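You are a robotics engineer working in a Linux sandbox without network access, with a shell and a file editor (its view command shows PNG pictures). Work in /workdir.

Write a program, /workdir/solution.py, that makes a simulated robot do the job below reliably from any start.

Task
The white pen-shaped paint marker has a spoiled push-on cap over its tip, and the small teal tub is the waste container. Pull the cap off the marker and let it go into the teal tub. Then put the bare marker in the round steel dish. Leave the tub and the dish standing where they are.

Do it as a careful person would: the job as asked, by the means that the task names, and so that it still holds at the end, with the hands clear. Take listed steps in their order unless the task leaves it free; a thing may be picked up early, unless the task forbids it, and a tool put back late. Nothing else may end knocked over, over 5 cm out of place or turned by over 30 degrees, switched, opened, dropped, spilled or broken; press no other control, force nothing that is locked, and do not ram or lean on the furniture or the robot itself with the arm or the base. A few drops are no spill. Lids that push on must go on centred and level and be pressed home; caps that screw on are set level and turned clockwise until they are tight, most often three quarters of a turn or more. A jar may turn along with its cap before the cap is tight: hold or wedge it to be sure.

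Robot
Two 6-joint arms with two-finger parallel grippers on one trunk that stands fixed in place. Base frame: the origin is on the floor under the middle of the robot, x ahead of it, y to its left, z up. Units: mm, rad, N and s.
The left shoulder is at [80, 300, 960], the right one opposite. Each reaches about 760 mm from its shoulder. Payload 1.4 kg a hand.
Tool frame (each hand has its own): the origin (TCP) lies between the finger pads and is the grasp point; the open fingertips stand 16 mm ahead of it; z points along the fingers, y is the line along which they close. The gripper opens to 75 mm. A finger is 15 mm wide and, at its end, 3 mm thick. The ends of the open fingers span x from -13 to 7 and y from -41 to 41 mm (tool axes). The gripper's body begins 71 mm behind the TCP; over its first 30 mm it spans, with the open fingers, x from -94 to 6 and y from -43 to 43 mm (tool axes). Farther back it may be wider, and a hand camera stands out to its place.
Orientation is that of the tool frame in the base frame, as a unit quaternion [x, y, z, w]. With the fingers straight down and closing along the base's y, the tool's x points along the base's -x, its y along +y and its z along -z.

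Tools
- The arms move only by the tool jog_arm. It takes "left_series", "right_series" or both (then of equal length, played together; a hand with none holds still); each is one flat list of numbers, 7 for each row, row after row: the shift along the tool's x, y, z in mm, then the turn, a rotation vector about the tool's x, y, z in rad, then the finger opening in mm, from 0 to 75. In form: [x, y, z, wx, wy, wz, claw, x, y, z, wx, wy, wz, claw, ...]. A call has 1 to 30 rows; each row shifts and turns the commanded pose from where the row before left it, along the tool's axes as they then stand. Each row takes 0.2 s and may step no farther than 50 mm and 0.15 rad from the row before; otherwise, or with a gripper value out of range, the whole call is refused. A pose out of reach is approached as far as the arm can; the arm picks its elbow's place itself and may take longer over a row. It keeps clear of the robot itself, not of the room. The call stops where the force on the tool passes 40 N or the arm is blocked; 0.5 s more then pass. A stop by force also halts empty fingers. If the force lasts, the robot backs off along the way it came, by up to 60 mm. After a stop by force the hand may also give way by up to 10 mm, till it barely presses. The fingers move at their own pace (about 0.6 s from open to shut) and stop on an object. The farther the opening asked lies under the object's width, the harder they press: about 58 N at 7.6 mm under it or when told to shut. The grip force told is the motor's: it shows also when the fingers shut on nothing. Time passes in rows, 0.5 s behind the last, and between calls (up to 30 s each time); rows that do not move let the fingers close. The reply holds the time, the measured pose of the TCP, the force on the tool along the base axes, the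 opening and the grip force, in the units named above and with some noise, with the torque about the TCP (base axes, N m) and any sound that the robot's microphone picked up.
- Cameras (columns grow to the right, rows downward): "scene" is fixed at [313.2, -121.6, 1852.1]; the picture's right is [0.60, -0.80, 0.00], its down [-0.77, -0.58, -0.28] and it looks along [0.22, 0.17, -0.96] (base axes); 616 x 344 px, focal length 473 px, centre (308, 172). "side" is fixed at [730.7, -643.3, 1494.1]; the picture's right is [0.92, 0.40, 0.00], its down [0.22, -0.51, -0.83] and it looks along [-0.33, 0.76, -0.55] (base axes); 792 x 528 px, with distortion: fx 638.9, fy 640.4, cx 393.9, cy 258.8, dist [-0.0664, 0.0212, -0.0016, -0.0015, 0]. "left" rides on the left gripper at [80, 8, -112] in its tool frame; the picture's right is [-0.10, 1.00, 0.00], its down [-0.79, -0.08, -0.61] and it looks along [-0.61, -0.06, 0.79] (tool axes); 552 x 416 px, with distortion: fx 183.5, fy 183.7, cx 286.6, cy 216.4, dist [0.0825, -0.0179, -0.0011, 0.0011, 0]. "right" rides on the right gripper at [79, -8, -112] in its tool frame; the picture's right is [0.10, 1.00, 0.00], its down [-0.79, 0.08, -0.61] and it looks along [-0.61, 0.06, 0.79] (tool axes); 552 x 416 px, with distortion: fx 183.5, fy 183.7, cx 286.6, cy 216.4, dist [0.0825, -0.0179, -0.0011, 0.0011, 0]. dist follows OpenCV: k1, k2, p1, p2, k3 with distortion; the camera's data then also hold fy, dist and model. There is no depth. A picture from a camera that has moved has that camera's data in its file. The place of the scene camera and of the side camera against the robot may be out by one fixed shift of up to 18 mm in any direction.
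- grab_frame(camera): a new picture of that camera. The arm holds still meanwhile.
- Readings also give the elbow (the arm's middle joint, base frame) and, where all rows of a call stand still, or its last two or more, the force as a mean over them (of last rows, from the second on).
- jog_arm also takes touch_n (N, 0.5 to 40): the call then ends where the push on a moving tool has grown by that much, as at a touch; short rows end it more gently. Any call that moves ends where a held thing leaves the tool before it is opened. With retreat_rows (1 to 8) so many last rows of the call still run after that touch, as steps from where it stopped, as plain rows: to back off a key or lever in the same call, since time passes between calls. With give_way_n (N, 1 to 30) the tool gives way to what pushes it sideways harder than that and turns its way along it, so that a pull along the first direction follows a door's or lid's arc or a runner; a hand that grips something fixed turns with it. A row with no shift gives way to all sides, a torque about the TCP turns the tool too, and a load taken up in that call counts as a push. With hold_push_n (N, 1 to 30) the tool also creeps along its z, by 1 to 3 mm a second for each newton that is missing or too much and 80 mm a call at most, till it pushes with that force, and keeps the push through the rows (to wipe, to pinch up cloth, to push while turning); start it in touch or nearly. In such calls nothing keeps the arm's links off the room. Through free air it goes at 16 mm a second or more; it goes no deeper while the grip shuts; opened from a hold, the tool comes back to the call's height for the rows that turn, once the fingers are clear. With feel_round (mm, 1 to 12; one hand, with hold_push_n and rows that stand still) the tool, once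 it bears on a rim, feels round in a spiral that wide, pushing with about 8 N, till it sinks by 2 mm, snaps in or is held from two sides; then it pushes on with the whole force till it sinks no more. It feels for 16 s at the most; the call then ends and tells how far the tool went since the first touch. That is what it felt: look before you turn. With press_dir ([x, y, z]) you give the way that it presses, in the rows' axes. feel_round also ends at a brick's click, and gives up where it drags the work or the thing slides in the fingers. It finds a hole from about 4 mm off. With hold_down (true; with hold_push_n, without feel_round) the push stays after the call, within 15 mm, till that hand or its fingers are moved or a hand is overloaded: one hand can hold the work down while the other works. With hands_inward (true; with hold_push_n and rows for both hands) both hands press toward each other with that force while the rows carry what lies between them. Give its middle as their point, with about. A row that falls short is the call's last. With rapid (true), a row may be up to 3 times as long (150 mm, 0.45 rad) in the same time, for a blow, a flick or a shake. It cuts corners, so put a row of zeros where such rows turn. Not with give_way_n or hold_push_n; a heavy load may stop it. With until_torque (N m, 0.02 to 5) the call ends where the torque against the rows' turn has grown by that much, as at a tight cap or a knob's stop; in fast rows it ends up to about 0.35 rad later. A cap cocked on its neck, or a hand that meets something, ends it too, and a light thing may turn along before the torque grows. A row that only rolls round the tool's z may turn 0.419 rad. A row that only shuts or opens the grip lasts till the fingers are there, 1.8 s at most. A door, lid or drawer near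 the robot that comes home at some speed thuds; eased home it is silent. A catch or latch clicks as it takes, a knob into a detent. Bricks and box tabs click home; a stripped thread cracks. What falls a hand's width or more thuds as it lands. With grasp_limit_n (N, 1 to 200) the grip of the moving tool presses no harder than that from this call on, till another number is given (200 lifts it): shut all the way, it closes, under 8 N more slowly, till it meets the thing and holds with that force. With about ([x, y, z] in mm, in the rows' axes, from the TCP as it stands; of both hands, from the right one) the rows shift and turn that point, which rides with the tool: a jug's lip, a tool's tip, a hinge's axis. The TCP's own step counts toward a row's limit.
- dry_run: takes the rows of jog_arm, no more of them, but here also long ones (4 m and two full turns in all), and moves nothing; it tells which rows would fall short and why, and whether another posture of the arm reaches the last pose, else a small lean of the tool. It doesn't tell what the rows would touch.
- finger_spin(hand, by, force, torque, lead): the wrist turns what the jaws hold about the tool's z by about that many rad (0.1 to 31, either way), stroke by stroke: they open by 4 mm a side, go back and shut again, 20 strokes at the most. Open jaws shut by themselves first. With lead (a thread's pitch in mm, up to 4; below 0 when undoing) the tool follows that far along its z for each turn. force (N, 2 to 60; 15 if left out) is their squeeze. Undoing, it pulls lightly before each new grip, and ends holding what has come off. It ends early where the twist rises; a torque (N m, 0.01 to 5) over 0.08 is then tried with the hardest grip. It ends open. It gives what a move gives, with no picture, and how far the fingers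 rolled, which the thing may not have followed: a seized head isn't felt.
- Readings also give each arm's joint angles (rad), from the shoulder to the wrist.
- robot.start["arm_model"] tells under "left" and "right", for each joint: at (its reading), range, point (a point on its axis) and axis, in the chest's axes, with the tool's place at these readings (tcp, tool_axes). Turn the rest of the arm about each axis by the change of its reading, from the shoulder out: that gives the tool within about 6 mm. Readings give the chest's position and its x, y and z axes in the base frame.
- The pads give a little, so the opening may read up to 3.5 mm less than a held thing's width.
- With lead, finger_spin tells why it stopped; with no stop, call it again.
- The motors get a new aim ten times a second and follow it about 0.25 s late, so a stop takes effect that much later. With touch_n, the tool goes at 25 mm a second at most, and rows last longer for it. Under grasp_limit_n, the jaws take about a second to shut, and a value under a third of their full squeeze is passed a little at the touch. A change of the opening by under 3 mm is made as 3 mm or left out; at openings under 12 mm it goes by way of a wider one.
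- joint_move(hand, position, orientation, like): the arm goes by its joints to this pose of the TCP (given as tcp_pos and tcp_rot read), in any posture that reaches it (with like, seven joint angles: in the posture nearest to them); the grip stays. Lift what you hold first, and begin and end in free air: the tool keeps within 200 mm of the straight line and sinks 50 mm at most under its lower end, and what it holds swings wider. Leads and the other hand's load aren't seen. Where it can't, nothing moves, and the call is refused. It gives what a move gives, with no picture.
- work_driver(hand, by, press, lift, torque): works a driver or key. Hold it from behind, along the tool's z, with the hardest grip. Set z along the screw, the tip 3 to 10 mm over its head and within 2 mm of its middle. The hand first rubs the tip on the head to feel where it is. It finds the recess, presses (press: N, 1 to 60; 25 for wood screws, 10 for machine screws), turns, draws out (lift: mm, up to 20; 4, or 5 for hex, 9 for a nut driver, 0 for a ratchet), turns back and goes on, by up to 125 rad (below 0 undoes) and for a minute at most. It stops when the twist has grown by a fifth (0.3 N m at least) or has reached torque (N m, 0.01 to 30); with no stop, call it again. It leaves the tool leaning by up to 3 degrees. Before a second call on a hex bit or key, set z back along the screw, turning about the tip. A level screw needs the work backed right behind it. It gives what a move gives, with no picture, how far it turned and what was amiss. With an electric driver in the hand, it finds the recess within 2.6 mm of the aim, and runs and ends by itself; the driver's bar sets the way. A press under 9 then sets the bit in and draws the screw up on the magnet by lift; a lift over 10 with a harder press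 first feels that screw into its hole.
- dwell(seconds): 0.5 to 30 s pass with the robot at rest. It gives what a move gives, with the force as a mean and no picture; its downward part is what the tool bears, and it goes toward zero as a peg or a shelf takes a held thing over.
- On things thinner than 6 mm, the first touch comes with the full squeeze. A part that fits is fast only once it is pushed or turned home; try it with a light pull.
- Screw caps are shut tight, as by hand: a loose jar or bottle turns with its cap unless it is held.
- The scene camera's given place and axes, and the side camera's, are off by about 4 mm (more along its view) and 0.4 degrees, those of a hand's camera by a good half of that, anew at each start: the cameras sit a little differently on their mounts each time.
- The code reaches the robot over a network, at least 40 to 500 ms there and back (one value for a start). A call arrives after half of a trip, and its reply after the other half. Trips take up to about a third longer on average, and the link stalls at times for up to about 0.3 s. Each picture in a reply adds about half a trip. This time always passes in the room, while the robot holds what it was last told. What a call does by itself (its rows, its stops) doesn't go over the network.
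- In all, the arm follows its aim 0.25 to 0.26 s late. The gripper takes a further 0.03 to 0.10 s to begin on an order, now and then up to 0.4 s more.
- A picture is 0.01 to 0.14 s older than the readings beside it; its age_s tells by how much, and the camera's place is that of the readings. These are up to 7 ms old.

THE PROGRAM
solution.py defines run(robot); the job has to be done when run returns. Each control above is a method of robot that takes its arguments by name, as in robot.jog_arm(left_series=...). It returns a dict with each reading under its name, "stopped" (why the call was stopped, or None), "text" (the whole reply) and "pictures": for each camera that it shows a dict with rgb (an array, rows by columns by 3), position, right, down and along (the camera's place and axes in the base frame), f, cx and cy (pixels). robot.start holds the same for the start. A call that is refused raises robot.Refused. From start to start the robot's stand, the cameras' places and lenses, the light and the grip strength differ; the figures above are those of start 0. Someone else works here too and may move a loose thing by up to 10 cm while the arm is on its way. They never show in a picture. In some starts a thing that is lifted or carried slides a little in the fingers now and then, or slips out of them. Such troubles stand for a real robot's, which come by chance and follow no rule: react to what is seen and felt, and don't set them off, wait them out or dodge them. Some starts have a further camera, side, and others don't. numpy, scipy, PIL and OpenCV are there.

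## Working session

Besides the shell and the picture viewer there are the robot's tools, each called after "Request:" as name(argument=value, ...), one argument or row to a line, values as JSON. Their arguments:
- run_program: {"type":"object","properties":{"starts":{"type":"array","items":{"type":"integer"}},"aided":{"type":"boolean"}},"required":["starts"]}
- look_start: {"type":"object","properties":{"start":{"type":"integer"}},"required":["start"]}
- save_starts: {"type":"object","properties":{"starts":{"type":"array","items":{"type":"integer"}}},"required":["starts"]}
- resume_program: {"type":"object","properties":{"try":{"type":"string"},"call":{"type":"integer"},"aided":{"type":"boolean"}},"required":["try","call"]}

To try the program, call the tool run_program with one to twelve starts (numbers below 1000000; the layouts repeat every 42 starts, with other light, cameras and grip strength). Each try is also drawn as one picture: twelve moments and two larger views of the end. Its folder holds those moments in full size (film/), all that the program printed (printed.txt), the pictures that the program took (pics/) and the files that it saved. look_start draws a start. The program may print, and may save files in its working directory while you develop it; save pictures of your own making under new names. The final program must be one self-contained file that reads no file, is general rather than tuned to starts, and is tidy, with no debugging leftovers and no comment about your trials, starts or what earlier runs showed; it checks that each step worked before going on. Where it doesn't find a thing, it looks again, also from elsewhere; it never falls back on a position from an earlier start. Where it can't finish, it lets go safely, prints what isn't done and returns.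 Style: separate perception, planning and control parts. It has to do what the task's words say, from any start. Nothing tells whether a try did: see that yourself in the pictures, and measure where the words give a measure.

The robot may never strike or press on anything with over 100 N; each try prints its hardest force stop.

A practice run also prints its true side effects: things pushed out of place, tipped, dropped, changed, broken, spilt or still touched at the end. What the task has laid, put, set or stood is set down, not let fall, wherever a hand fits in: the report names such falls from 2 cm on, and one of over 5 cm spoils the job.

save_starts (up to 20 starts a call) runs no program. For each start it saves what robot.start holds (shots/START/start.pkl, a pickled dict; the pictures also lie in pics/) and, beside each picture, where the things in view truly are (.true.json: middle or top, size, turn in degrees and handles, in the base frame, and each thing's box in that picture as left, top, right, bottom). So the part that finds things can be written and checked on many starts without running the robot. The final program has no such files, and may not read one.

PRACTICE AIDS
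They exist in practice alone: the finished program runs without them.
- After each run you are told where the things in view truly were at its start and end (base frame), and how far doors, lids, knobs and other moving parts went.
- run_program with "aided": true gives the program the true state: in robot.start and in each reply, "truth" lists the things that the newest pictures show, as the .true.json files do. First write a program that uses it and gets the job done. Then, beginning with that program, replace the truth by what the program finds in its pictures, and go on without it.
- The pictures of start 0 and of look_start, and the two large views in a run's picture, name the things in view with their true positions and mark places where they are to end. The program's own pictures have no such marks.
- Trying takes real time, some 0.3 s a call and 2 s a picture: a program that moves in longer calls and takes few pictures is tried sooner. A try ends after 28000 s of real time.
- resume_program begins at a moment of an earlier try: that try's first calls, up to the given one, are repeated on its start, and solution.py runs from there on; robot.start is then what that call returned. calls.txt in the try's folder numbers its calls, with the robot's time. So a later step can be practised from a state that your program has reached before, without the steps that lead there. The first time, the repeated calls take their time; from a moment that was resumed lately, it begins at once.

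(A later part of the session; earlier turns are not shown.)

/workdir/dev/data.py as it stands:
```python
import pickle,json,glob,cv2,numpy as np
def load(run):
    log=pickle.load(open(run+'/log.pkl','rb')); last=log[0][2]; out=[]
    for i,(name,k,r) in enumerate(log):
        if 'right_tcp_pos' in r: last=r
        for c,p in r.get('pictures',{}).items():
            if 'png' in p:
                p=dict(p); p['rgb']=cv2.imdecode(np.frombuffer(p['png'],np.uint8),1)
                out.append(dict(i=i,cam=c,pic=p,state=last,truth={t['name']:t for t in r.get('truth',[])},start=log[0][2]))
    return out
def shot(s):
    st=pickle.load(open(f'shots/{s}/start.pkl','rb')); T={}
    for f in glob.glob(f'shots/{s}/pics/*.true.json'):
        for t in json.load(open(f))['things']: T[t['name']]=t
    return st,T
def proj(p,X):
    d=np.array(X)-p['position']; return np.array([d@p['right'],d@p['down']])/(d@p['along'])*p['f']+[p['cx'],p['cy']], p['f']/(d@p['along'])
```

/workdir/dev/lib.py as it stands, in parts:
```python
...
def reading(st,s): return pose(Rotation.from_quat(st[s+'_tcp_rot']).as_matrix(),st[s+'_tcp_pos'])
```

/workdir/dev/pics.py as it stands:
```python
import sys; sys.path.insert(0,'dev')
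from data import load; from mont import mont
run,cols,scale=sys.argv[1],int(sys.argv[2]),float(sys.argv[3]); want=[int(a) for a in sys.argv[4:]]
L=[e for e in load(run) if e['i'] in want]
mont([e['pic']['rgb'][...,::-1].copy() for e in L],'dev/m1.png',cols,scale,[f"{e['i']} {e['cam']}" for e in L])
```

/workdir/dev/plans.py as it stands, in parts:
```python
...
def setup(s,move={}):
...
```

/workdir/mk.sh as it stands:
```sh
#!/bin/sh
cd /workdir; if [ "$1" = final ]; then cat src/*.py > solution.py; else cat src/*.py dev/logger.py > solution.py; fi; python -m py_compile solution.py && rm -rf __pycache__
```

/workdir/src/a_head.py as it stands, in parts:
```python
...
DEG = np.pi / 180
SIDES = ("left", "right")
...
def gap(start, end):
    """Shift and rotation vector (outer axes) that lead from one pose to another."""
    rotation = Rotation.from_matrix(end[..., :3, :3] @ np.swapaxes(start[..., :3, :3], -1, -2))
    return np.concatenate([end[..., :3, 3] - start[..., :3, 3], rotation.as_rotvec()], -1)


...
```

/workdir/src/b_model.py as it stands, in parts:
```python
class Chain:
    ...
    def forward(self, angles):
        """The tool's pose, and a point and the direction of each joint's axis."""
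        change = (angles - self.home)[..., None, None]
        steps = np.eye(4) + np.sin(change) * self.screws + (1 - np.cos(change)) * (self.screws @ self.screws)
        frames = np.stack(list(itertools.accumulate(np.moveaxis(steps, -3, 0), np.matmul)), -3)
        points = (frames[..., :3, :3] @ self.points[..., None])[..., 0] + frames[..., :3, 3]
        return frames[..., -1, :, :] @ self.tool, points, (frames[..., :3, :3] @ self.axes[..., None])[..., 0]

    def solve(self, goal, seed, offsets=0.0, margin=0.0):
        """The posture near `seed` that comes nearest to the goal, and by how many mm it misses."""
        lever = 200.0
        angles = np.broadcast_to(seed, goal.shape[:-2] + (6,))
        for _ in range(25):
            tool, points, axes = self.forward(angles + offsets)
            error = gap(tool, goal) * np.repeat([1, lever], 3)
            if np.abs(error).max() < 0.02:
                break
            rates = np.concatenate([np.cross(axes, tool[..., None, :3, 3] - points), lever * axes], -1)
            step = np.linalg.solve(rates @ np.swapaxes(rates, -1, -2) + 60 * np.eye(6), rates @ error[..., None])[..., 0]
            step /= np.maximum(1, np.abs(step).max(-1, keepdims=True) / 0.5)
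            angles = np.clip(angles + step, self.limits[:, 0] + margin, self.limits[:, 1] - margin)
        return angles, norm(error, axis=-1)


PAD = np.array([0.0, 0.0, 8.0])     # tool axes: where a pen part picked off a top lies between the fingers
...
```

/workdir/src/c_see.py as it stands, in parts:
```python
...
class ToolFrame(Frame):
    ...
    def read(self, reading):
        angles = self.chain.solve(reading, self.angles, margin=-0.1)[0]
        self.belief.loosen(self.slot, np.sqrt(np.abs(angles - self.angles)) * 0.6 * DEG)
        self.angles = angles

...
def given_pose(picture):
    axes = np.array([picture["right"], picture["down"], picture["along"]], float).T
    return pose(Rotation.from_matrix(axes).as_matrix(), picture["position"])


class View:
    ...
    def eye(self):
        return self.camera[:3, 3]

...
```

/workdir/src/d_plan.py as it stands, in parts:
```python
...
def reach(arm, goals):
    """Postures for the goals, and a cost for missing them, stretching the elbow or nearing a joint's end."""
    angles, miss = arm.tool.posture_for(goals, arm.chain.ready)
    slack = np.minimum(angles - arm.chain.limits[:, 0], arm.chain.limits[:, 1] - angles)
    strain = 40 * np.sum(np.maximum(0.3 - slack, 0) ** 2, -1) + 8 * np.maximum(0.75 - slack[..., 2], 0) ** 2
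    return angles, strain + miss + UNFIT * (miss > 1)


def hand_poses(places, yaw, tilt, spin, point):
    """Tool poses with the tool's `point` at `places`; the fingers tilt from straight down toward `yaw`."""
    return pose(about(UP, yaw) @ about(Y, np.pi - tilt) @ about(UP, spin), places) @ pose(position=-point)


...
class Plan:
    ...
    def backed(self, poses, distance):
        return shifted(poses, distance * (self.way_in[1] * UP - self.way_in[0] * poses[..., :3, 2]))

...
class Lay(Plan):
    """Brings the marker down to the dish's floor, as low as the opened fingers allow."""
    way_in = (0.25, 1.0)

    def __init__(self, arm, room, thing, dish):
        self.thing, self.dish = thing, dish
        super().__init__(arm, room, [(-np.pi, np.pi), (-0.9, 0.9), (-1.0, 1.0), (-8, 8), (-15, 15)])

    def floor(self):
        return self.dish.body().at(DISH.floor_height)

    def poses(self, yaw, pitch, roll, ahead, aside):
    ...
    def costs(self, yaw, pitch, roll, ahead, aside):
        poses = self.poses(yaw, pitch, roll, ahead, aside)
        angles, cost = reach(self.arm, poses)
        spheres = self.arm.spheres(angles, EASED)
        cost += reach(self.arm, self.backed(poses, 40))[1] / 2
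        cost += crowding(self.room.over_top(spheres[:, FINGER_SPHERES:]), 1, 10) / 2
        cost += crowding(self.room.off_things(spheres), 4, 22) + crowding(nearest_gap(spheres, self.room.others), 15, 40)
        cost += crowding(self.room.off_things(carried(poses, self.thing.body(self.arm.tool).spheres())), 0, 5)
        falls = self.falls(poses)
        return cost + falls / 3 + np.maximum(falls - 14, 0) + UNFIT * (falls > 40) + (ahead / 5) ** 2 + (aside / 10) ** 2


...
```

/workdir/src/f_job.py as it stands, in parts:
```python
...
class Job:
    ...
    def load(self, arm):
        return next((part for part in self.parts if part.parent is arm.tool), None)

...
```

```bash
cd /workdir && python - <<'EOF'
p='src/b_model.py'; s=open(p).read()
old=s[s.index("        lever = 200.0\n"):s.index("        return angles, norm(error, axis=-1)")]
new='''        lever, (low, high) = 200.0, (self.limits + [margin, -margin]).T
        angles = np.broadcast_to(seed, goal.shape[:-2] + (6,))
        for _ in range(25):
            tool, points, axes = self.forward(angles + offsets)
            error = gap(tool, goal) * np.repeat([1, lever], 3)
            if np.abs(error).max() < 0.02:
                break
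            rates = np.concatenate([np.cross(axes, tool[..., None, :3, 3] - points), lever * axes], -1)
            pull = rates @ error[..., None]
            free = np.where(pull > 0, (angles < high)[..., None], (angles > low)[..., None])
            rates, damping = rates * free, 60 + np.sum(error ** 2, -1)[..., None, None] / 4
            step = np.linalg.solve(rates @ np.swapaxes(rates, -1, -2) + damping * np.eye(6), pull * free)[..., 0]
            step /= np.maximum(1, np.abs(step).max(-1, keepdims=True) / 0.5)
            angles = np.clip(angles + step, low, high)
'''
s=s.replace(old,new); open(p,'w').write(s)
p='src/d_plan.py'; s=open(p).read()
s=s.replace("    way_in = (0.25, 1.0)\n","    way_in = (0.4, 0.8)\n").replace("cost += reach(self.arm, self.backed(poses, 40))[1] / 2","cost += reach(self.arm, self.backed(poses, 70))[1] / 4")
open(p,'w').write(s)
EOF
python dev/dbg.py | tail -5; cat > dev/dbg2.py <<'EOF'
exec(open('dev/plans.py').read().split("if __name__")[0])
job,w,B=setup(1); R=job.arms[1]; c=R.chain
rng=np.random.default_rng(0); lo,hi=c.limits.T.copy(); lo[:2]=-1,-0.3; hi[:3]=1,1.4,2.3; lo[4]=0.3; hi[4]=2.8
q=rng.uniform(lo+.1,hi-.1,(2000,6)); P=c.forward(q)[0]; t=time.time(); a,m=c.solve(P,c.ready,margin=.05); print((m<1).mean(),(m<0.05).mean(),time.time()-t)
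for d in range(0,140,20):
    g=hand_poses(np.array([600+d,110,1000.]),0.65,1.0,0.,PAD); a,m=c.solve(g,c.ready,margin=.05); print(d,a,round(m,1),gap(c.forward(a)[0],g))
EOF
python dev/dbg2.py
```

```text
0 [ 0.65  1.01  0.78  0.32  1.58 -0.07] 0.009336936187617701 [596.28 110.29 935.07] 20.74387679358277 6.679259490848267 [471.75  22.43 925.4   20.  ] 116 126
40 [ 0.65  0.93  0.78  0.41  1.58 -0.07] 0.009052157315535396 [585.38 102.29 975.62] 48.551270762975854 47.22991863722132 [460.85  14.43 965.95  20.  ] 116 126
70 [ 0.65  0.88  0.74  0.5   1.58 -0.07] 0.01398394036306868 [ 577.21   96.29 1006.03] 69.38723239978411 77.63870434466162 [452.67   8.43 996.36  20.  ] 116 126
100 [ 0.65  0.86  0.66  0.6   1.58 -0.07] 0.034605321184040486 [ 569.03   90.29 1036.45] 90.81139743067916 108.03375641262971 [ 444.48    2.42 1026.75   20.  ] 116 126
130 [ 0.65  0.87  0.51  0.74  1.58 -0.07] 0.027790722076222334 [ 560.85   84.29 1066.86] 116.44000287975766 138.45132297856446 [ 436.31   -3.58 1057.17   20.  ] 116 126
0.9925 0.991 0.37850332260131836
0 [ 0.65  1.13  0.39  0.72  1.57 -0.  ] 2.5 [ 7.97  6.05 41.13  0.06 -0.08  0.  ]
20 [ 0.63  1.05  0.39  0.71  1.55 -0.01] 188.2 [20.59 14.97 -7.75  0.01 -0.01 -0.  ]
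40 [ 0.61  1.36  0.39  0.84  1.54 -0.02] 27.4 [ 69.38  48.28 199.37   0.25  -0.36   0.  ]
60 [ 0.59  1.38  0.39  0.78  1.52 -0.03] 39.8 [ 75.35  50.33 206.9    0.22  -0.34   0.  ]
80 [ 0.57  1.37  0.39  0.69  1.51 -0.04] 52.8 [ 73.26  47.06 194.39   0.17  -0.26   0.01]
100 [ 0.56  1.39  0.39  0.62  1.5  -0.04] 62.8 [ 78.12  48.34 194.95   0.13  -0.22   0.01]
120 [ 0.54  1.4   0.39  0.55  1.49 -0.05] 73.0 [ 82.93  49.53 193.17   0.1   -0.17   0.02]
```

```bash
cd /workdir && python - <<'EOF'
p='src/b_model.py'; s=open(p).read()
old=s[s.index("        lever, (low, high) = 200.0"):s.index("        return angles, norm(error, axis=-1)")]
new='''        def least_squares(rates, error):
            return np.linalg.solve(rates @ np.swapaxes(rates, -1, -2) + 60 * np.eye(6), rates @ error[..., None])[..., 0]

        lever, (low, high) = 200.0, (self.limits + [margin, -margin]).T
        angles = np.broadcast_to(seed, goal.shape[:-2] + (6,))
        for _ in range(20):
            tool, points, axes = self.forward(angles + offsets)
            error = gap(tool, goal) * np.repeat([1, lever], 3)
            if np.abs(error).max() < 0.02:
                break
            rates = np.concatenate([np.cross(axes, tool[..., None, :3, 3] - points), lever * axes], -1)
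            step = least_squares(rates, error)
            free = (angles + step > low) & (angles + step < high)
            if not free.all():      # the other joints make up for those that run into an end
                step = np.where(free, 0, np.clip(angles + step, low, high) - angles)
                step += least_squares(rates * free[..., None], error - np.sum(rates * step[..., None], -2))
            angles = np.clip(angles + step / np.maximum(1, np.abs(step).max(-1, keepdims=True) / 0.5), low, high)
'''
s=s.replace(old,new); open(p,'w').write(s)
EOF
python dev/dbg2.py
```

```text
0.992 0.9905 0.2500290870666504
0 [ 0.65  1.08  0.39  0.66  1.57 -0.  ] 2.0 [ 0.98  0.74  0.55 -0.    0.01  0.  ]
20 [ 0.63  1.1   0.39  0.61  1.55 -0.01] 11.9 [ 6.    4.34  3.12 -0.03  0.04  0.  ]
40 [ 0.61  1.12  0.39  0.55  1.54 -0.02] 22.2 [11.62  8.06  5.63 -0.05  0.07  0.  ]
60 [ 0.59  1.14  0.39  0.5   1.52 -0.03] 32.9 [17.89 11.91  8.07 -0.07  0.1   0.  ]
80 [ 0.56  1.07  0.7   0.79  1.45 -0.05] 427.3 [116.31  73.51 130.82   0.2   -0.37  -0.04]
100 [ 0.49  1.54  0.39  1.21  1.3  -0.17] 136.4 [218.66 139.44 301.81   0.38  -0.89  -0.15]
120 [ 0.51  1.52  0.39  1.1   1.38 -0.08] 117.9 [213.01 127.08 296.66   0.37  -0.78  -0.04]
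```

```bash
cd /workdir && python - <<'EOF'
p='src/b_model.py'; s=open(p).read()
s=s.replace('''            return np.linalg.solve(rates @ np.swapaxes(rates, -1, -2) + 60 * np.eye(6), rates @ error[..., None])[..., 0]
''','''            damping = (60 + np.sum(error ** 2, -1) / 2)[..., None, None] * np.eye(6)
            return np.linalg.solve(rates @ np.swapaxes(rates, -1, -2) + damping, rates @ error[..., None])[..., 0]
''').replace("angles + step / np.maximum(1, np.abs(step).max(-1, keepdims=True) / 0.5), low, high)","angles + step, low, high)")
open(p,'w').write(s)
EOF
python dev/dbg2.py;  sed -i 's/np.sum(error \*\* 2, -1) \/ 2/np.sum(error ** 2, -1)/' src/b_model.py; python dev/dbg2.py
```

```text
0.9925 0.991 0.32801365852355957
0 [ 0.65  1.08  0.39  0.66  1.57 -0.  ] 2.0 [ 0.98  0.74  0.55 -0.    0.01  0.  ]
20 [ 0.63  1.1   0.39  0.61  1.55 -0.01] 11.9 [ 6.    4.34  3.12 -0.03  0.04  0.  ]
40 [ 0.61  1.12  0.39  0.55  1.54 -0.02] 22.2 [11.62  8.06  5.63 -0.05  0.07  0.  ]
60 [ 0.59  1.14  0.39  0.5   1.52 -0.03] 32.9 [17.89 11.91  8.07 -0.07  0.1   0.  ]
80 [ 0.57  1.16  0.39  0.44  1.51 -0.03] 44.0 [24.86 15.92 10.42 -0.09  0.13  0.01]
100 [ 0.56  1.18  0.39  0.38  1.5  -0.04] 55.5 [32.58 20.12 12.67 -0.11  0.16  0.01]
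120 [ 0.54  1.2   0.39  0.33  1.49 -0.04] 67.4 [41.1  24.51 14.82 -0.12  0.19  0.02]
0.9935 0.9915 0.3233044147491455
0 [ 0.65  1.08  0.39  0.66  1.57 -0.  ] 2.0 [ 0.98  0.74  0.55 -0.    0.01  0.  ]
20 [ 0.63  1.1   0.39  0.61  1.55 -0.01] 11.9 [ 6.    4.34  3.12 -0.03  0.04  0.  ]
40 [ 0.61  1.12  0.39  0.55  1.54 -0.02] 22.2 [11.62  8.06  5.63 -0.05  0.07  0.  ]
60 [ 0.59  1.14  0.39  0.5   1.52 -0.03] 32.9 [17.89 11.91  8.07 -0.07  0.1   0.  ]
80 [ 0.57  1.16  0.39  0.44  1.51 -0.03] 44.0 [24.86 15.92 10.42 -0.09  0.13  0.01]
100 [ 0.56  1.18  0.39  0.38  1.5  -0.04] 55.5 [32.58 20.12 12.67 -0.11  0.16  0.01]
120 [ 0.54  1.2   0.39  0.33  1.49 -0.04] 67.4 [41.1  24.51 14.82 -0.12  0.19  0.02]
```

```bash
cd /workdir && ./mk.sh && cat > dev/sum.sh <<'EOF'
#!/bin/bash
# one line per start of a run: in-hand readings, stops, setbacks
for d in runs/$1_start*; do
  echo "$(basename $d): $(grep -oE 'h-?[0-9]+@-?[0-9]+' $d/out.txt | uniq | tr '\n' ' ') stops=$(grep -c 'passed its limit' $d/out.txt) short=$(grep -c 'out of reach' $d/out.txt) steps=$(grep -E '^STEP' $d/out.txt | awk '{printf substr($2,1,1)}')"
done
EOF
chmod +x dev/sum.sh; dev/sum.sh 015
```

```text
015_start0: h45@54 h44@53 h44@54 h44@53 h43@54  stops=0 short=0 steps=rpublpp
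015_start1: h45@52 h46@52 h46@51 h45@52 h46@52 h46@53  stops=0 short=0 steps=rpublrlrlrlrlrlpp
015_start2: h44@53 h54@54 h54@52 h55@51 h54@51 h59@50  stops=0 short=0 steps=rpublpp
015_start3: h47@32 h49@32 h49@31 h48@30 h51@31  stops=0 short=0 steps=rpublpp
015_start4: h44@55 h45@55 h44@52 h50@54  stops=0 short=0 steps=rpublpp
```

Request:
run_program(
  starts=[100,101,102,103,104,105,106,107,108,109,110,111],
)

```text
start 100: the program ran to its end; ended at 124 s after 72 calls; force stops 0; side effects: none; picture: runs/016_start100/film.png
truly, at the start (base frame, mm): paint marker middle [665.0, -153.0, 909.0], turned -88.0 degrees; steel parts dish middle [610.0, 110.0, 921.0], turned -90.0 degrees; red screwdriver middle [640.0, -300.0, 906.0], turned -90.0 degrees; marker cap middle [717.0, -151.0, 909.0], turned -88.0 degrees; teal wash tub middle [670.0, -50.0, 935.0], turned -90.0 degrees
truly, at the end (base frame, mm): paint marker middle [612.0, 109.0, 923.0], turned -58.0 degrees; steel parts dish middle [610.0, 110.0, 921.0], turned -90.0 degrees; red screwdriver middle [640.0, -300.0, 906.0], turned -90.0 degrees; teal wash tub middle [670.0, -50.0, 935.0], turned -90.0 degrees; marker cap middle [677.0, -52.0, 924.0], turned -45.0 degrees
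truly, parts that move: counting scale tare button slides from 0 (shut) to 2 (open) mm: -0 at the start, -0 to -0 on the way, -0 at the end
Done: the cap is in the tub and the marker in the dish.

start 101: the program ran to its end; ended at 116 s after 72 calls; force stops 0; side effects: none; picture: runs/016_start101/film.png
truly, at the start (base frame, mm): paint marker middle [665.0, -253.0, 909.0], turned -88.0 degrees; steel parts dish middle [610.0, 10.0, 921.0], turned -90.0 degrees; red screwdriver middle [640.0, -400.0, 906.0], turned -90.0 degrees; teal wash tub middle [670.0, -150.0, 935.0], turned -90.0 degrees; marker cap middle [717.0, -251.0, 909.0], turned -88.0 degrees
truly, at the end (base frame, mm): paint marker middle [612.0, 11.0, 923.0], turned -55.0 degrees; steel parts dish middle [610.0, 10.0, 921.0], turned -90.0 degrees; red screwdriver middle [640.0, -400.0, 906.0], turned -90.0 degrees; teal wash tub middle [669.0, -149.0, 935.0], turned -90.0 degrees; marker cap middle [665.0, -141.0, 913.0], turned 41.0 degrees
truly, parts that move: counting scale tare button slides from 0 (shut) to 2 (open) mm: -0 at the start, -0 to -0 on the way, -0 at the end
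Done: the cap is in the tub and the marker in the dish.

start 102: the program ran to its end; ended at 127 s after 71 calls; force stops 0; side effects: none; picture: runs/016_start102/film.png
truly, at the start (base frame, mm): paint marker middle [715.0, -203.0, 909.0], turned -88.0 degrees; steel parts dish middle [660.0, 60.0, 921.0], turned -90.0 degrees; red screwdriver middle [690.0, -350.0, 906.0], turned -90.0 degrees; teal wash tub middle [720.0, -100.0, 935.0], turned -90.0 degrees; marker cap middle [767.0, -201.0, 909.0], turned -88.0 degrees
truly, at the end (base frame, mm): paint marker middle [672.0, 81.0, 923.0], turned -115.0 degrees; steel parts dish middle [660.0, 60.0, 921.0], turned -90.0 degrees; red screwdriver middle [690.0, -350.0, 906.0], turned -90.0 degrees; teal wash tub middle [719.0, -99.0, 935.0], turned -90.0 degrees; marker cap middle [716.0, -90.0, 913.0], turned -138.0 degrees
truly, parts that move: counting scale tare button slides from 0 (shut) to 2 (open) mm: -0 at the start, -0 to -0 on the way, -0 at the end
Done: the cap is in the tub and the marker in the dish.

start 103: the program ran to its end; ended at 107 s after 75 calls; force stops 0; side effects: none; picture: runs/016_start103/film.png
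truly, at the start (base frame, mm): paint marker middle [665.0, -203.0, 909.0], turned -88.0 degrees; steel parts dish middle [610.0, 60.0, 921.0], turned -90.0 degrees; red screwdriver middle [640.0, -350.0, 906.0], turned -90.0 degrees; marker cap middle [717.0, -201.0, 909.0], turned -88.0 degrees; teal wash tub middle [670.0, -100.0, 935.0], turned -90.0 degrees
truly, at the end (base frame, mm): paint marker middle [610.0, 68.0, 923.0], turned -74.0 degrees; steel parts dish middle [610.0, 60.0, 921.0], turned -90.0 degrees; red screwdriver middle [640.0, -350.0, 906.0], turned -90.0 degrees; teal wash tub middle [670.0, -100.0, 935.0], turned -90.0 degrees; marker cap middle [673.0, -101.0, 924.0], turned -33.0 degrees
truly, parts that move: counting scale tare button slides from 0 (shut) to 2 (open) mm: -0 at the start, -0 to -0 on the way, -0 at the end
Done: the cap is in the tub and the marker in the dish.

start 104: the program ran to its end; ended at 105 s after 70 calls; force stops 0; side effects: none; picture: runs/016_start104/film.png
truly, at the start (base frame, mm): paint marker middle [665.0, -153.0, 909.0], turned -88.0 degrees; steel parts dish middle [610.0, 110.0, 921.0], turned -90.0 degrees; red screwdriver middle [640.0, -300.0, 906.0], turned -90.0 degrees; marker cap middle [717.0, -151.0, 909.0], turned -88.0 degrees; teal wash tub middle [670.0, -50.0, 935.0], turned -90.0 degrees
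truly, at the end (base frame, mm): paint marker middle [615.0, 111.0, 923.0], turned -39.0 degrees; steel parts dish middle [610.0, 110.0, 921.0], turned -90.0 degrees; red screwdriver middle [640.0, -300.0, 906.0], turned -90.0 degrees; teal wash tub middle [670.0, -50.0, 935.0], turned -90.0 degrees; marker cap middle [680.0, -51.0, 924.0], turned -35.0 degrees
truly, parts that move: counting scale tare button slides from 0 (shut) to 2 (open) mm: -0 at the start, -0 to -0 on the way, -0 at the end
Done: the cap is in the tub and the marker in the dish.

start 105: the program did not end by itself; ended at 82 s after 41 calls; force stops 0; side effects: paint marker is still touched; paint marker/cap is still touched; picture: runs/016_start105/film.png
truly, at the start (base frame, mm): paint marker middle [665.0, -253.0, 909.0], turned -88.0 degrees; steel parts dish middle [610.0, 10.0, 921.0], turned -90.0 degrees; red screwdriver middle [640.0, -400.0, 906.0], turned -90.0 degrees; teal wash tub middle [670.0, -150.0, 935.0], turned -90.0 degrees; marker cap middle [717.0, -251.0, 909.0], turned -88.0 degrees
truly, at the end (base frame, mm): paint marker middle [623.0, -277.0, 957.0], turned -91.0 degrees; steel parts dish middle [610.0, 10.0, 921.0], turned -90.0 degrees; marker cap middle [596.0, -62.0, 1048.0], turned 10.0 degrees; red screwdriver middle [640.0, -400.0, 906.0], turned -90.0 degrees; teal wash tub middle [670.0, -150.0, 935.0], turned -90.0 degrees; empty grease tub middle [872.0, -174.0, 965.0], turned -60.0 degrees; empty grease tub middle [872.0, -174.0, 974.0], turned -30.0 degrees; empty grease tub middle [872.0, -174.0, 956.0], turned -90.0 degrees; small ring spanner middle [944.0, -118.0, 903.0], turned 82.0 degrees; rubber grommet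 middle [962.0, -23.0, 924.0], turned -91.0 degrees; socket case lid middle [934.0, 88.0, 911.0], turned -15.0 degrees; counting scale tare button middle [834.0, -605.0, 919.0], slid to -0.0 (shut 0.0, open 2.0); counting scale middle [920.0, -550.0, 909.0], turned -90.0 degrees; fuse set box middle [865.0, -60.0, 715.0], turned -93.0 degrees; 26 mm spacer ring middle [985.0, 10.0, 904.0], turned -91.0 degrees; gasket pouch middle [1031.0, -71.0, 984.0]
truly, parts that move: counting scale tare button slides from 0 (shut) to 2 (open) mm: -0 at the start, -0 to -0 on the way, -0 at the end

start 106: the program ran to its end; ended at 198 s after 133 calls; force stops 1, the hardest at 40 N; side effects: none; picture: runs/016_start106/film.png
truly, at the start (base frame, mm): paint marker middle [715.0, -203.0, 909.0], turned -88.0 degrees; steel parts dish middle [660.0, 60.0, 921.0], turned -90.0 degrees; red screwdriver middle [690.0, -350.0, 906.0], turned -90.0 degrees; teal wash tub middle [720.0, -100.0, 935.0], turned -90.0 degrees; marker cap middle [767.0, -201.0, 909.0], turned -88.0 degrees
truly, at the end (base frame, mm): paint marker middle [663.0, 59.0, 923.0], turned -55.0 degrees; steel parts dish middle [660.0, 60.0, 921.0], turned -90.0 degrees; red screwdriver middle [690.0, -350.0, 906.0], turned -90.0 degrees; teal wash tub middle [719.0, -100.0, 935.0], turned -90.0 degrees; marker cap middle [712.0, -90.0, 913.0], turned -126.0 degrees
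truly, parts that move: counting scale tare button slides from 0 (shut) to 2 (open) mm: -0 at the start, -0 to -0 on the way, -0 at the end
Setback: the capped marker has moved. | Setback: the right camera does not show the steel dish. | Setback: the right camera does not show the steel dish. | Setback: the right camera does not show the steel dish. | Done: the cap is in the tub and the marker in the dish.

start 107: the program ran to its end; ended at 116 s after 71 calls; force stops 0; side effects: none; picture: runs/016_start107/film.png
truly, at the start (base frame, mm): paint marker middle [665.0, -203.0, 909.0], turned -88.0 degrees; steel parts dish middle [610.0, 60.0, 921.0], turned -90.0 degrees; red screwdriver middle [640.0, -350.0, 906.0], turned -90.0 degrees; marker cap middle [717.0, -201.0, 909.0], turned -88.0 degrees; teal wash tub middle [670.0, -100.0, 935.0], turned -90.0 degrees
truly, at the end (base frame, mm): paint marker middle [610.0, 61.0, 923.0], turned -48.0 degrees; steel parts dish middle [610.0, 60.0, 921.0], turned -90.0 degrees; red screwdriver middle [640.0, -350.0, 906.0], turned -90.0 degrees; teal wash tub middle [670.0, -100.0, 935.0], turned -90.0 degrees; marker cap middle [678.0, -102.0, 924.0], turned -47.0 degrees
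truly, parts that move: counting scale tare button slides from 0 (shut) to 2 (open) mm: -0 at the start, -0 to -0 on the way, -0 at the end
Done: the cap is in the tub and the marker in the dish.

start 108: the program ran to its end; ended at 118 s after 71 calls; force stops 0; side effects: none; picture: runs/016_start108/film.png
truly, at the start (base frame, mm): paint marker middle [665.0, -253.0, 909.0], turned -88.0 degrees; steel parts dish middle [610.0, 10.0, 921.0], turned -90.0 degrees; red screwdriver middle [640.0, -400.0, 906.0], turned -90.0 degrees; teal wash tub middle [670.0, -150.0, 935.0], turned -90.0 degrees; marker cap middle [717.0, -251.0, 909.0], turned -88.0 degrees
truly, at the end (base frame, mm): paint marker middle [608.0, 12.0, 923.0], turned -68.0 degrees; steel parts dish middle [610.0, 10.0, 921.0], turned -90.0 degrees; red screwdriver middle [640.0, -400.0, 906.0], turned -90.0 degrees; teal wash tub middle [670.0, -150.0, 935.0], turned -90.0 degrees; marker cap middle [673.0, -131.0, 913.0], turned 23.0 degrees
truly, parts that move: counting scale tare button slides from 0 (shut) to 2 (open) mm: -0 at the start, -0 to -0 on the way, -0 at the end
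Done: the cap is in the tub and the marker in the dish.

start 109: the program ran to its end; ended at 229 s after 102 calls; force stops 0; side effects: none; picture: runs/016_start109/film.png
truly, at the start (base frame, mm): paint marker middle [715.0, -203.0, 909.0], turned -88.0 degrees; steel parts dish middle [660.0, 60.0, 921.0], turned -90.0 degrees; red screwdriver middle [690.0, -350.0, 906.0], turned -90.0 degrees; teal wash tub middle [720.0, -100.0, 935.0], turned -90.0 degrees; marker cap middle [767.0, -201.0, 909.0], turned -88.0 degrees
truly, at the end (base frame, mm): paint marker middle [668.0, 51.0, 923.0], turned 117.0 degrees; steel parts dish middle [660.0, 60.0, 921.0], turned -91.0 degrees; red screwdriver middle [690.0, -350.0, 906.0], turned -90.0 degrees; teal wash tub middle [720.0, -100.0, 935.0], turned -90.0 degrees; marker cap middle [712.0, -86.0, 913.0], turned 7.0 degrees
truly, parts that move: counting scale tare button slides from 0 (shut) to 2 (open) mm: -0 at the start, -0 to -0 on the way, -0 at the end
Setback: the left hand stays 16 mm off its goal. | Setback: the capped marker has moved. | Done: the cap is in the tub and the marker in the dish.

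start 110: the program ran to its end; ended at 106 s after 71 calls; force stops 0; side effects: none; picture: runs/016_start110/film.png
truly, at the start (base frame, mm): paint marker middle [665.0, -203.0, 909.0], turned -88.0 degrees; steel parts dish middle [610.0, 60.0, 921.0], turned -90.0 degrees; red screwdriver middle [640.0, -350.0, 906.0], turned -90.0 degrees; marker cap middle [717.0, -201.0, 909.0], turned -88.0 degrees; teal wash tub middle [670.0, -100.0, 935.0], turned -90.0 degrees
truly, at the end (base frame, mm): paint marker middle [610.0, 62.0, 923.0], turned -59.0 degrees; steel parts dish middle [610.0, 60.0, 921.0], turned -90.0 degrees; red screwdriver middle [640.0, -350.0, 906.0], turned -90.0 degrees; teal wash tub middle [670.0, -100.0, 935.0], turned -90.0 degrees; marker cap middle [658.0, -88.0, 913.0], turned -138.0 degrees
truly, parts that move: counting scale tare button slides from 0 (shut) to 2 (open) mm: -0 at the start, -0 to -0 on the way, -0 at the end
Done: the cap is in the tub and the marker in the dish.

start 111: the program ran to its end; ended at 109 s after 74 calls; force stops 0; side effects: none; picture: runs/016_start111/film.png
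truly, at the start (base frame, mm): paint marker middle [665.0, -253.0, 909.0], turned -88.0 degrees; steel parts dish middle [610.0, 10.0, 921.0], turned -90.0 degrees; red screwdriver middle [640.0, -400.0, 906.0], turned -90.0 degrees; teal wash tub middle [670.0, -150.0, 935.0], turned -90.0 degrees; marker cap middle [717.0, -251.0, 909.0], turned -88.0 degrees
truly, at the end (base frame, mm): paint marker middle [612.0, 11.0, 923.0], turned -56.0 degrees; steel parts dish middle [610.0, 10.0, 921.0], turned -90.0 degrees; red screwdriver middle [640.0, -400.0, 906.0], turned -90.0 degrees; marker cap middle [649.0, -161.0, 924.0], turned 99.0 degrees; teal wash tub middle [670.0, -150.0, 935.0], turned -90.0 degrees
truly, parts that move: counting scale tare button slides from 0 (shut) to 2 (open) mm: -0 at the start, -0 to -0 on the way, -0 at the end
Done: the cap is in the tub and the marker in the dish.
```

```bash
cd /workdir && dev/sum.sh 016; ls runs/016_start105; cat runs/016_start105/printed.txt | tail -20; tail -5 runs/016_start105/calls.txt | cut -c1-200; tail -8 runs/016_start105/out.txt | cut -c1-160
```

```text
016_start100: h46@55 h46@54 h45@53 h45@52 h46@52 h47@53  stops=0 short=0 steps=rpublpp
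016_start101: h45@54 h46@56 h44@53 h44@54 h46@55  stops=0 short=0 steps=rpublpp
016_start102: h47@27 h47@28 h46@28 h48@28  stops=0 short=0 steps=rpublpp
016_start103: h45@55 h46@56 h44@54 h46@56  stops=0 short=0 steps=rpublpp
016_start104: h45@53 h45@54 h45@55 h45@54 h43@55  stops=0 short=0 steps=rpublpp
016_start105:  stops= short= steps=
016_start106: h48@30 h48@31 h47@31 h48@31 h48@32  stops=1 short=0 steps=rprpublrlrlrlpp
016_start107: h47@53 h47@51 h48@50 h49@50 h47@52  stops=0 short=0 steps=rpublpp
016_start108: h46@55 h46@54 h44@52 h51@51  stops=0 short=0 steps=rpublpp
016_start109: h47@27 h78@26 h79@24 h58@26 h83@25 h79@25 h79@24 h78@24 h80@26  stops=0 short=0 steps=rpururublpp
016_start110: h46@51 h47@52 h45@51 h46@51 h46@50 h49@51  stops=0 short=0 steps=rpublpp
016_start111: h44@53 h44@54 h42@52 h48@53  stops=0 short=0 steps=rpublpp
calls.txt
film
film.png
pics
printed.txt
solution.py
37 70.8 s jog_arm
38 72.3 s jog_arm
39 73.8 s jog_arm
40 80.7 s jog_arm
41 81.2 s grab_framegrep: runs/016_start105/out.txt: No such file or directory
grep: runs/016_start105/out.txt: No such file or directory
grep: runs/016_start105/out.txt: No such file or directory
grep: runs/016_start105/out.txt: No such file or directory
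tail: cannot open 'runs/016_start105/out.txt' for reading: No such file or directory
```

```bash
cd /workdir && sed -n '1,$p' runs/016_start106/out.txt | grep -vE " (sc|si):|PLAN Wait" | cut -c1-150 | head -70
```

```text
STEP recover call 0 t 0
  grip left 44.0 44.0 [399. 303. 886.]
  grip right 44.0 44.0 [ 399. -302.  885.]
 7 le: tub 0.87/1.0/0, dish 0.89/1.0/4, mk 0.74/0.7/1 [ 715. -205.  909.]
 8 ri: tub 0.93/0.7/1, dish 0.74/1.0/2, mk 0.00/0.0/0! [ 714. -207.  908.]
STEP pick call 8 t 6.2
PLAN Pick left 332.9 16 -0.52 0.40 0.39
PLAN Pick right 4.0 34 0.01 -0.00 0.80
 11 ri: tub 0.70/1.0/25, dish 0.73/0.5/4, mk 0.91/1.0/10 [ 727. -208.  906.]
 13 ri: mk* 0.00/0.0/0!, tub 0.09/1.0/0!, tub 0.44/0.7/0!, dish 0.15/0.3/0!, mk 0.13/1.0/5!, mk* 0.75/1.0/19 [ 682. -215.  906.]
Setback: the capped marker has moved.
STEP recover call 13 t 16.3
  grip left 44.0 44.0 [ 389.  307. 1054.]
  grip right 44.188487707929475 44.0 [ 671. -213. 1006.]
 19 le: tub 0.86/1.0/0, dish 0.89/1.0/1, mk 0.77/0.7/1 [ 725. -209.  906.]
 20 ri: tub 1.00/1.0/3, dish 0.69/1.0/1, mk 0.71/0.4/0 [ 726. -209.  905.]
STEP pick call 20 t 22.6
PLAN Pick left 373.1 16 -0.46 0.86 0.10
PLAN Pick right 4.9 27 -0.00 -0.01 0.82
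 23 ri: tub 1.00/1.0/1, dish 0.85/0.5/3, mk 0.94/1.0/11 [ 721. -207.  905.]
 25 ri: mk* 0.00/0.0/0!, tub 1.00/1.0/16, dish 0.48/0.3/1!, mk 1.00/1.0/5 [ 718. -207.  907.]
 27 ri: tub 1.00/0.8/3, mk 1.00/1.0/2 [ 718. -207.  907.]
 30 ri: tub 0.92/0.8/12, mk 1.00/1.0/11 [ 717. -206.  907.]
  grip right 0 16.2 [ 685. -208.  914.]
 36 ri: tub 1.00/1.0/5, mk 1.00/0.6/1 [ 684. -211.  951.]h48@30
STEP uncap call 36 t 43.0
PLAN Meet left 8.9 633 -31 1005 1.50 0.01 -1.30 0.48 -0.51
 38 ri: tub 1.00/1.0/8, mk 0.96/0.6/0 [622. -90. 997.]h48@31
 40 le: tub 0.83/1.0/2, dish 0.96/0.8/1, mk 0.93/0.6/2 [621. -89. 997.]h47@31
 42 le: tub 0.83/1.0/0, dish 0.92/0.4/0, mk 0.96/0.7/2 [620. -88. 998.]h47@31
 44 le: tub 0.81/1.0/0, dish 0.83/0.3/0, mk 0.99/0.7/2 [619. -87. 998.]h48@31
  grip left 0 17.2 [ 620.  -39. 1001.]
  TEXT 50 ['heard: pop']
STEP bin_cap call 50 t 71.2
PLAN Drop left 14.4 -8 3.13 138 -0.45 1.62 -0.47 -1.42
 54 le: tub 0.99/1.0/1, dish 0.99/0.2/0!
 56 le: tub 1.00/0.9/6, dish 0.21/0.0/0!
  grip left 30.0 30.2 [ 707.  -94. 1034.]
  white area 468
 63 le: tub 0.89/1.0/0, dish 0.88/1.0/1
 64 ri: tub 1.00/1.0/2
STEP lay_marker call 64 t 102.2
 65 ri: tub 1.00/1.0/0, bare 0.91/0.6/0 [ 683. -219.  952.]h48@31
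PLAN Lay right 5.5 0.53 0.10 -0.04 0.73 -3.82
 67 ri: tub 1.00/1.0/4, dish 0.87/1.0/1
 69 ri: tub 0.43/0.6/1!, tub 0.55/0.5/0!, dish 0.21/1.0/13!, dish* 0.39/1.0/0!
 72 ri: tub 1.00/0.6/4
Setback: the right camera does not show the steel dish.
STEP recover call 72 t 115.2
  grip left 30.0 30.2 [ 383.  315. 1060.]
  grip right 0 16.2 [622.  39. 981.]
  TEXT 76 ['stopped in row 3 (right hand): the force on the tool passed its limit at 40 N (the reading']
 80 le: tub 0.86/1.0/0, dish 0.87/1.0/0
 81 ri: tub 1.00/1.0/1
STEP lay_marker call 81 t 126.5
 82 ri: tub 1.00/1.0/0, bare 0.95/0.6/0 [ 683. -219.  948.]h48@31
PLAN Lay right 5.3 0.56 0.09 -0.03 0.29 -0.86
 84 ri: tub 1.00/0.8/2, dish 0.86/1.0/0
 86 ri: tub 1.00/0.5/35!, tub 0.58/0.5/0!, dish 0.06/1.0/0!, dish* 0.40/1.0/0!
 88 ri: tub 1.00/0.6/3
Setback: the right camera does not show the steel dish.
STEP recover call 88 t 138.5
  grip left 30.0 30.2 [ 384.  314. 1060.]
  grip right 0 16.2 [618.  37. 975.]
 95 le: tub 0.88/1.0/0, dish 0.85/1.0/0
 96 ri: tub 1.00/1.0/0
STEP lay_marker call 96 t 148.0
 97 ri: tub 1.00/1.0/0, bare 0.94/0.6/0 [ 683. -218.  949.]h48@31
PLAN Lay right 6.1 0.51 0.10 -0.08 2.69 -9
 99 ri: tub 0.99/0.9/21, dish 0.88/1.0/4
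```

```bash
cd /workdir && free -m; ls -l --time-style=full-iso runs/016_start10[456]/calls.txt; dmesg 2>/dev/null | tail -3; cat > dev/age.py <<'EOF'
exec(open('dev/lib.py').read())
log=pickle.load(open('runs/'+sys.argv[1]+'/log.pkl','rb')); st=log[0][2]
mount={s:inv(reading(st,s))@given_pose(st['pictures'][s]) for s in SIDES}
np.set_printoptions(precision=1)
for i,(n,k,r) in enumerate(log):
    if n=='jog_arm': last=r
    if n=='grab_frame' and k['camera'] in SIDES and int(sys.argv[2])<=i<=int(sys.argv[3]):
        s=k['camera']; p=r['pictures'][s]; g=gap(reading(last,s),given_pose(p)@inv(mount[s]))
        print(i,s,'dt %.2f'%(r.get('t',0)-last['t']),p.get('age_s'),g[:3],g[3:]/DEG,np.array(last[s+'_joint angles'])[[0,1,3,4,5,6]]/DEG,last[s+'_ft_force'])
EOF
python dev/age.py 016_start106 0 100 | grep right; python dev/pics.py runs/016_start106 2 1.0 11 13 67 69
```

```text
               total        used        free      shared  buff/cache   available
Mem:            3984         345        3373          13         488        3639
Swap:              0           0           0
-rw-r--r-- 1 agent agent 1338 1970-01-01 00:00:00.000000000 +0000 runs/016_start104/calls.txt
-rw-r--r-- 1 agent agent  768 1970-01-01 00:00:00.000000000 +0000 runs/016_start105/calls.txt
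-rw-r--r-- 1 agent agent 2668 1970-01-01 00:00:00.000000000 +0000 runs/016_start106/calls.txt
8 right dt -6.20 0.055 [-0.2 -0.4  0.1] [ 0.  0. -0.] [-2.6 -4.8 93.2 61.6 88.8 -2.2] [2.3, -0.7, 1.1]
11 right dt -14.40 0.033 [-1.1 -0.  -3.6] [-0.1  0.6  0. ] [ 9.6 47.4 26.6 55.1 93.4  5.4] [-10.4, -2.3, -4.0]
13 right dt -16.30 0.05 [-0.  -0.1 -2.1] [-0.   0.3  0.1] [ 9.6 51.2 27.4 47.3 93.   5.3] [-9.9, -2.3, -5.2]
20 right dt -22.60 0.048 [-1.  -0.7 -2.2] [ 0.   0.3 -0.1] [-2.4 -9.8 94.2 57.  86.6 -2.7] [-0.2, 0.3, 0.5]
23 right dt -30.20 0.022 [-2.6 -0.2 -8.7] [-0.3  1.5  0.1] [10.  43.8 33.5 50.3 93.6  4.7] [-9.9, -3.0, -6.0]
25 right dt -32.00 0.022 [1.4 0.2 3.8] [ 0.1 -0.7 -0.1] [10.  43.6 48.5 38.1 93.7  4.9] [13.6, 2.1, 4.3]
27 right dt -33.90 0.035 [-0.  -0.3  0.1] [ 0.  -0.1 -0. ] [10.3 43.3 58.3 28.2 94.9  5.2] [-0.4, -1.3, -0.9]
30 right dt -36.40 0.05 [ 0.4 -0.4 -0.5] [-0.  0.  0.] [ 9.9 47.8 57.3 24.3 94.1  5.2] [-11.5, -1.1, -1.3]
36 right dt -43.00 0.036 [-0.  -0.1 -0. ] [ 0.   0.1 -0. ] [ 9.6 43.5 56.1 32.7 94.1  4.7] [-0.7, 0.2, -3.2]
38 right dt -56.70 0.028 [ 0.6 -0.9 -0.3] [0.  0.1 0.1] [ 13.6  23.1 115.3 -40.5  57.5 -83.7] [-7.8, -2.6, 1.5]
64 right dt -102.20 0.03 [ 0.2 -0.2 -0.3] [-0.   0.  -0.1] [ 8.8 40.9 62.7 25.8 95.1  4.2] [-3.6, -0.8, -0.9]
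65 right dt -102.20 0.046 [ 0.3 -0.2 -0.3] [-0.   0.  -0.1] [ 8.8 40.9 62.7 25.8 95.1  4.2] [-3.6, -0.8, -0.9]
67 right dt -110.80 0.028 [ 0.3 -0.2 -3.9] [-0.2  0.3  0.1] [30.7 53.5 29.  41.1 90.1 -1.7] [10.9, 6.9, 2.7]
69 right dt -112.10 0.053 [ 0.3 -0.3  0. ] [0.  0.  0.1] [31.5 50.1 39.4 30.7 90.  -1.7] [12.5, 7.0, 3.4]
72 right dt -115.20 0.026 [-0.1 -0.4 -0.4] [-0.1  0.1 -0. ] [31.4 52.  42.3 26.4 89.6 -1.6] [7.7, 5.0, 3.2]
81 right dt -126.50 0.054 [-0.5  0.1 -1. ] [-0.   0.1 -0. ] [ 8.1 39.7 66.1 22.2 93.   3.7] [4.5, 0.5, 2.3]
82 right dt -126.50 0.042 [-0.5  0.1 -1.2] [-0.   0.1 -0. ] [ 8.1 39.7 66.1 22.2 93.   3.7] [4.5, 0.5, 2.3]
84 right dt -135.60 0.023 [1.3 0.8 1.8] [ 0.3 -0.5 -0.1] [31.  53.2 30.  42.1 89.1 -2. ] [2.6, 1.4, -0.6]
86 right dt -136.80 0.032 [1.1 0.6 3.3] [ 0.3 -0.5 -0.1] [31.1 51.8 37.6 32.5 89.  -2. ] [13.3, 7.0, 4.3]
88 right dt -138.50 0.045 [ 0.  -0.3 -0.5] [ 0.1 -0.1  0.1] [31.1 51.4 44.4 26.1 88.4 -2.1] [-6.4, -3.7, -3.3]
96 right dt -148.00 0.027 [ 0.1 -0.1 -0.1] [ 0.  0. -0.] [ 9.7 40.8 63.8 24.7 98.5  6. ] [-5.1, -0.4, 0.0]
97 right dt -148.00 0.035 [ 0.1 -0.3 -0.2] [ 0.   0.1 -0. ] [ 9.7 40.8 63.8 24.7 98.5  6. ] [-5.1, -0.4, 0.0]
99 right dt -156.90 0.033 [-0.3  0.3  2.6] [ 0.1 -0.3  0.1] [31.7 54.4 24.2 43.  94.  -1.6] [-0.7, -0.2, -0.9]
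```

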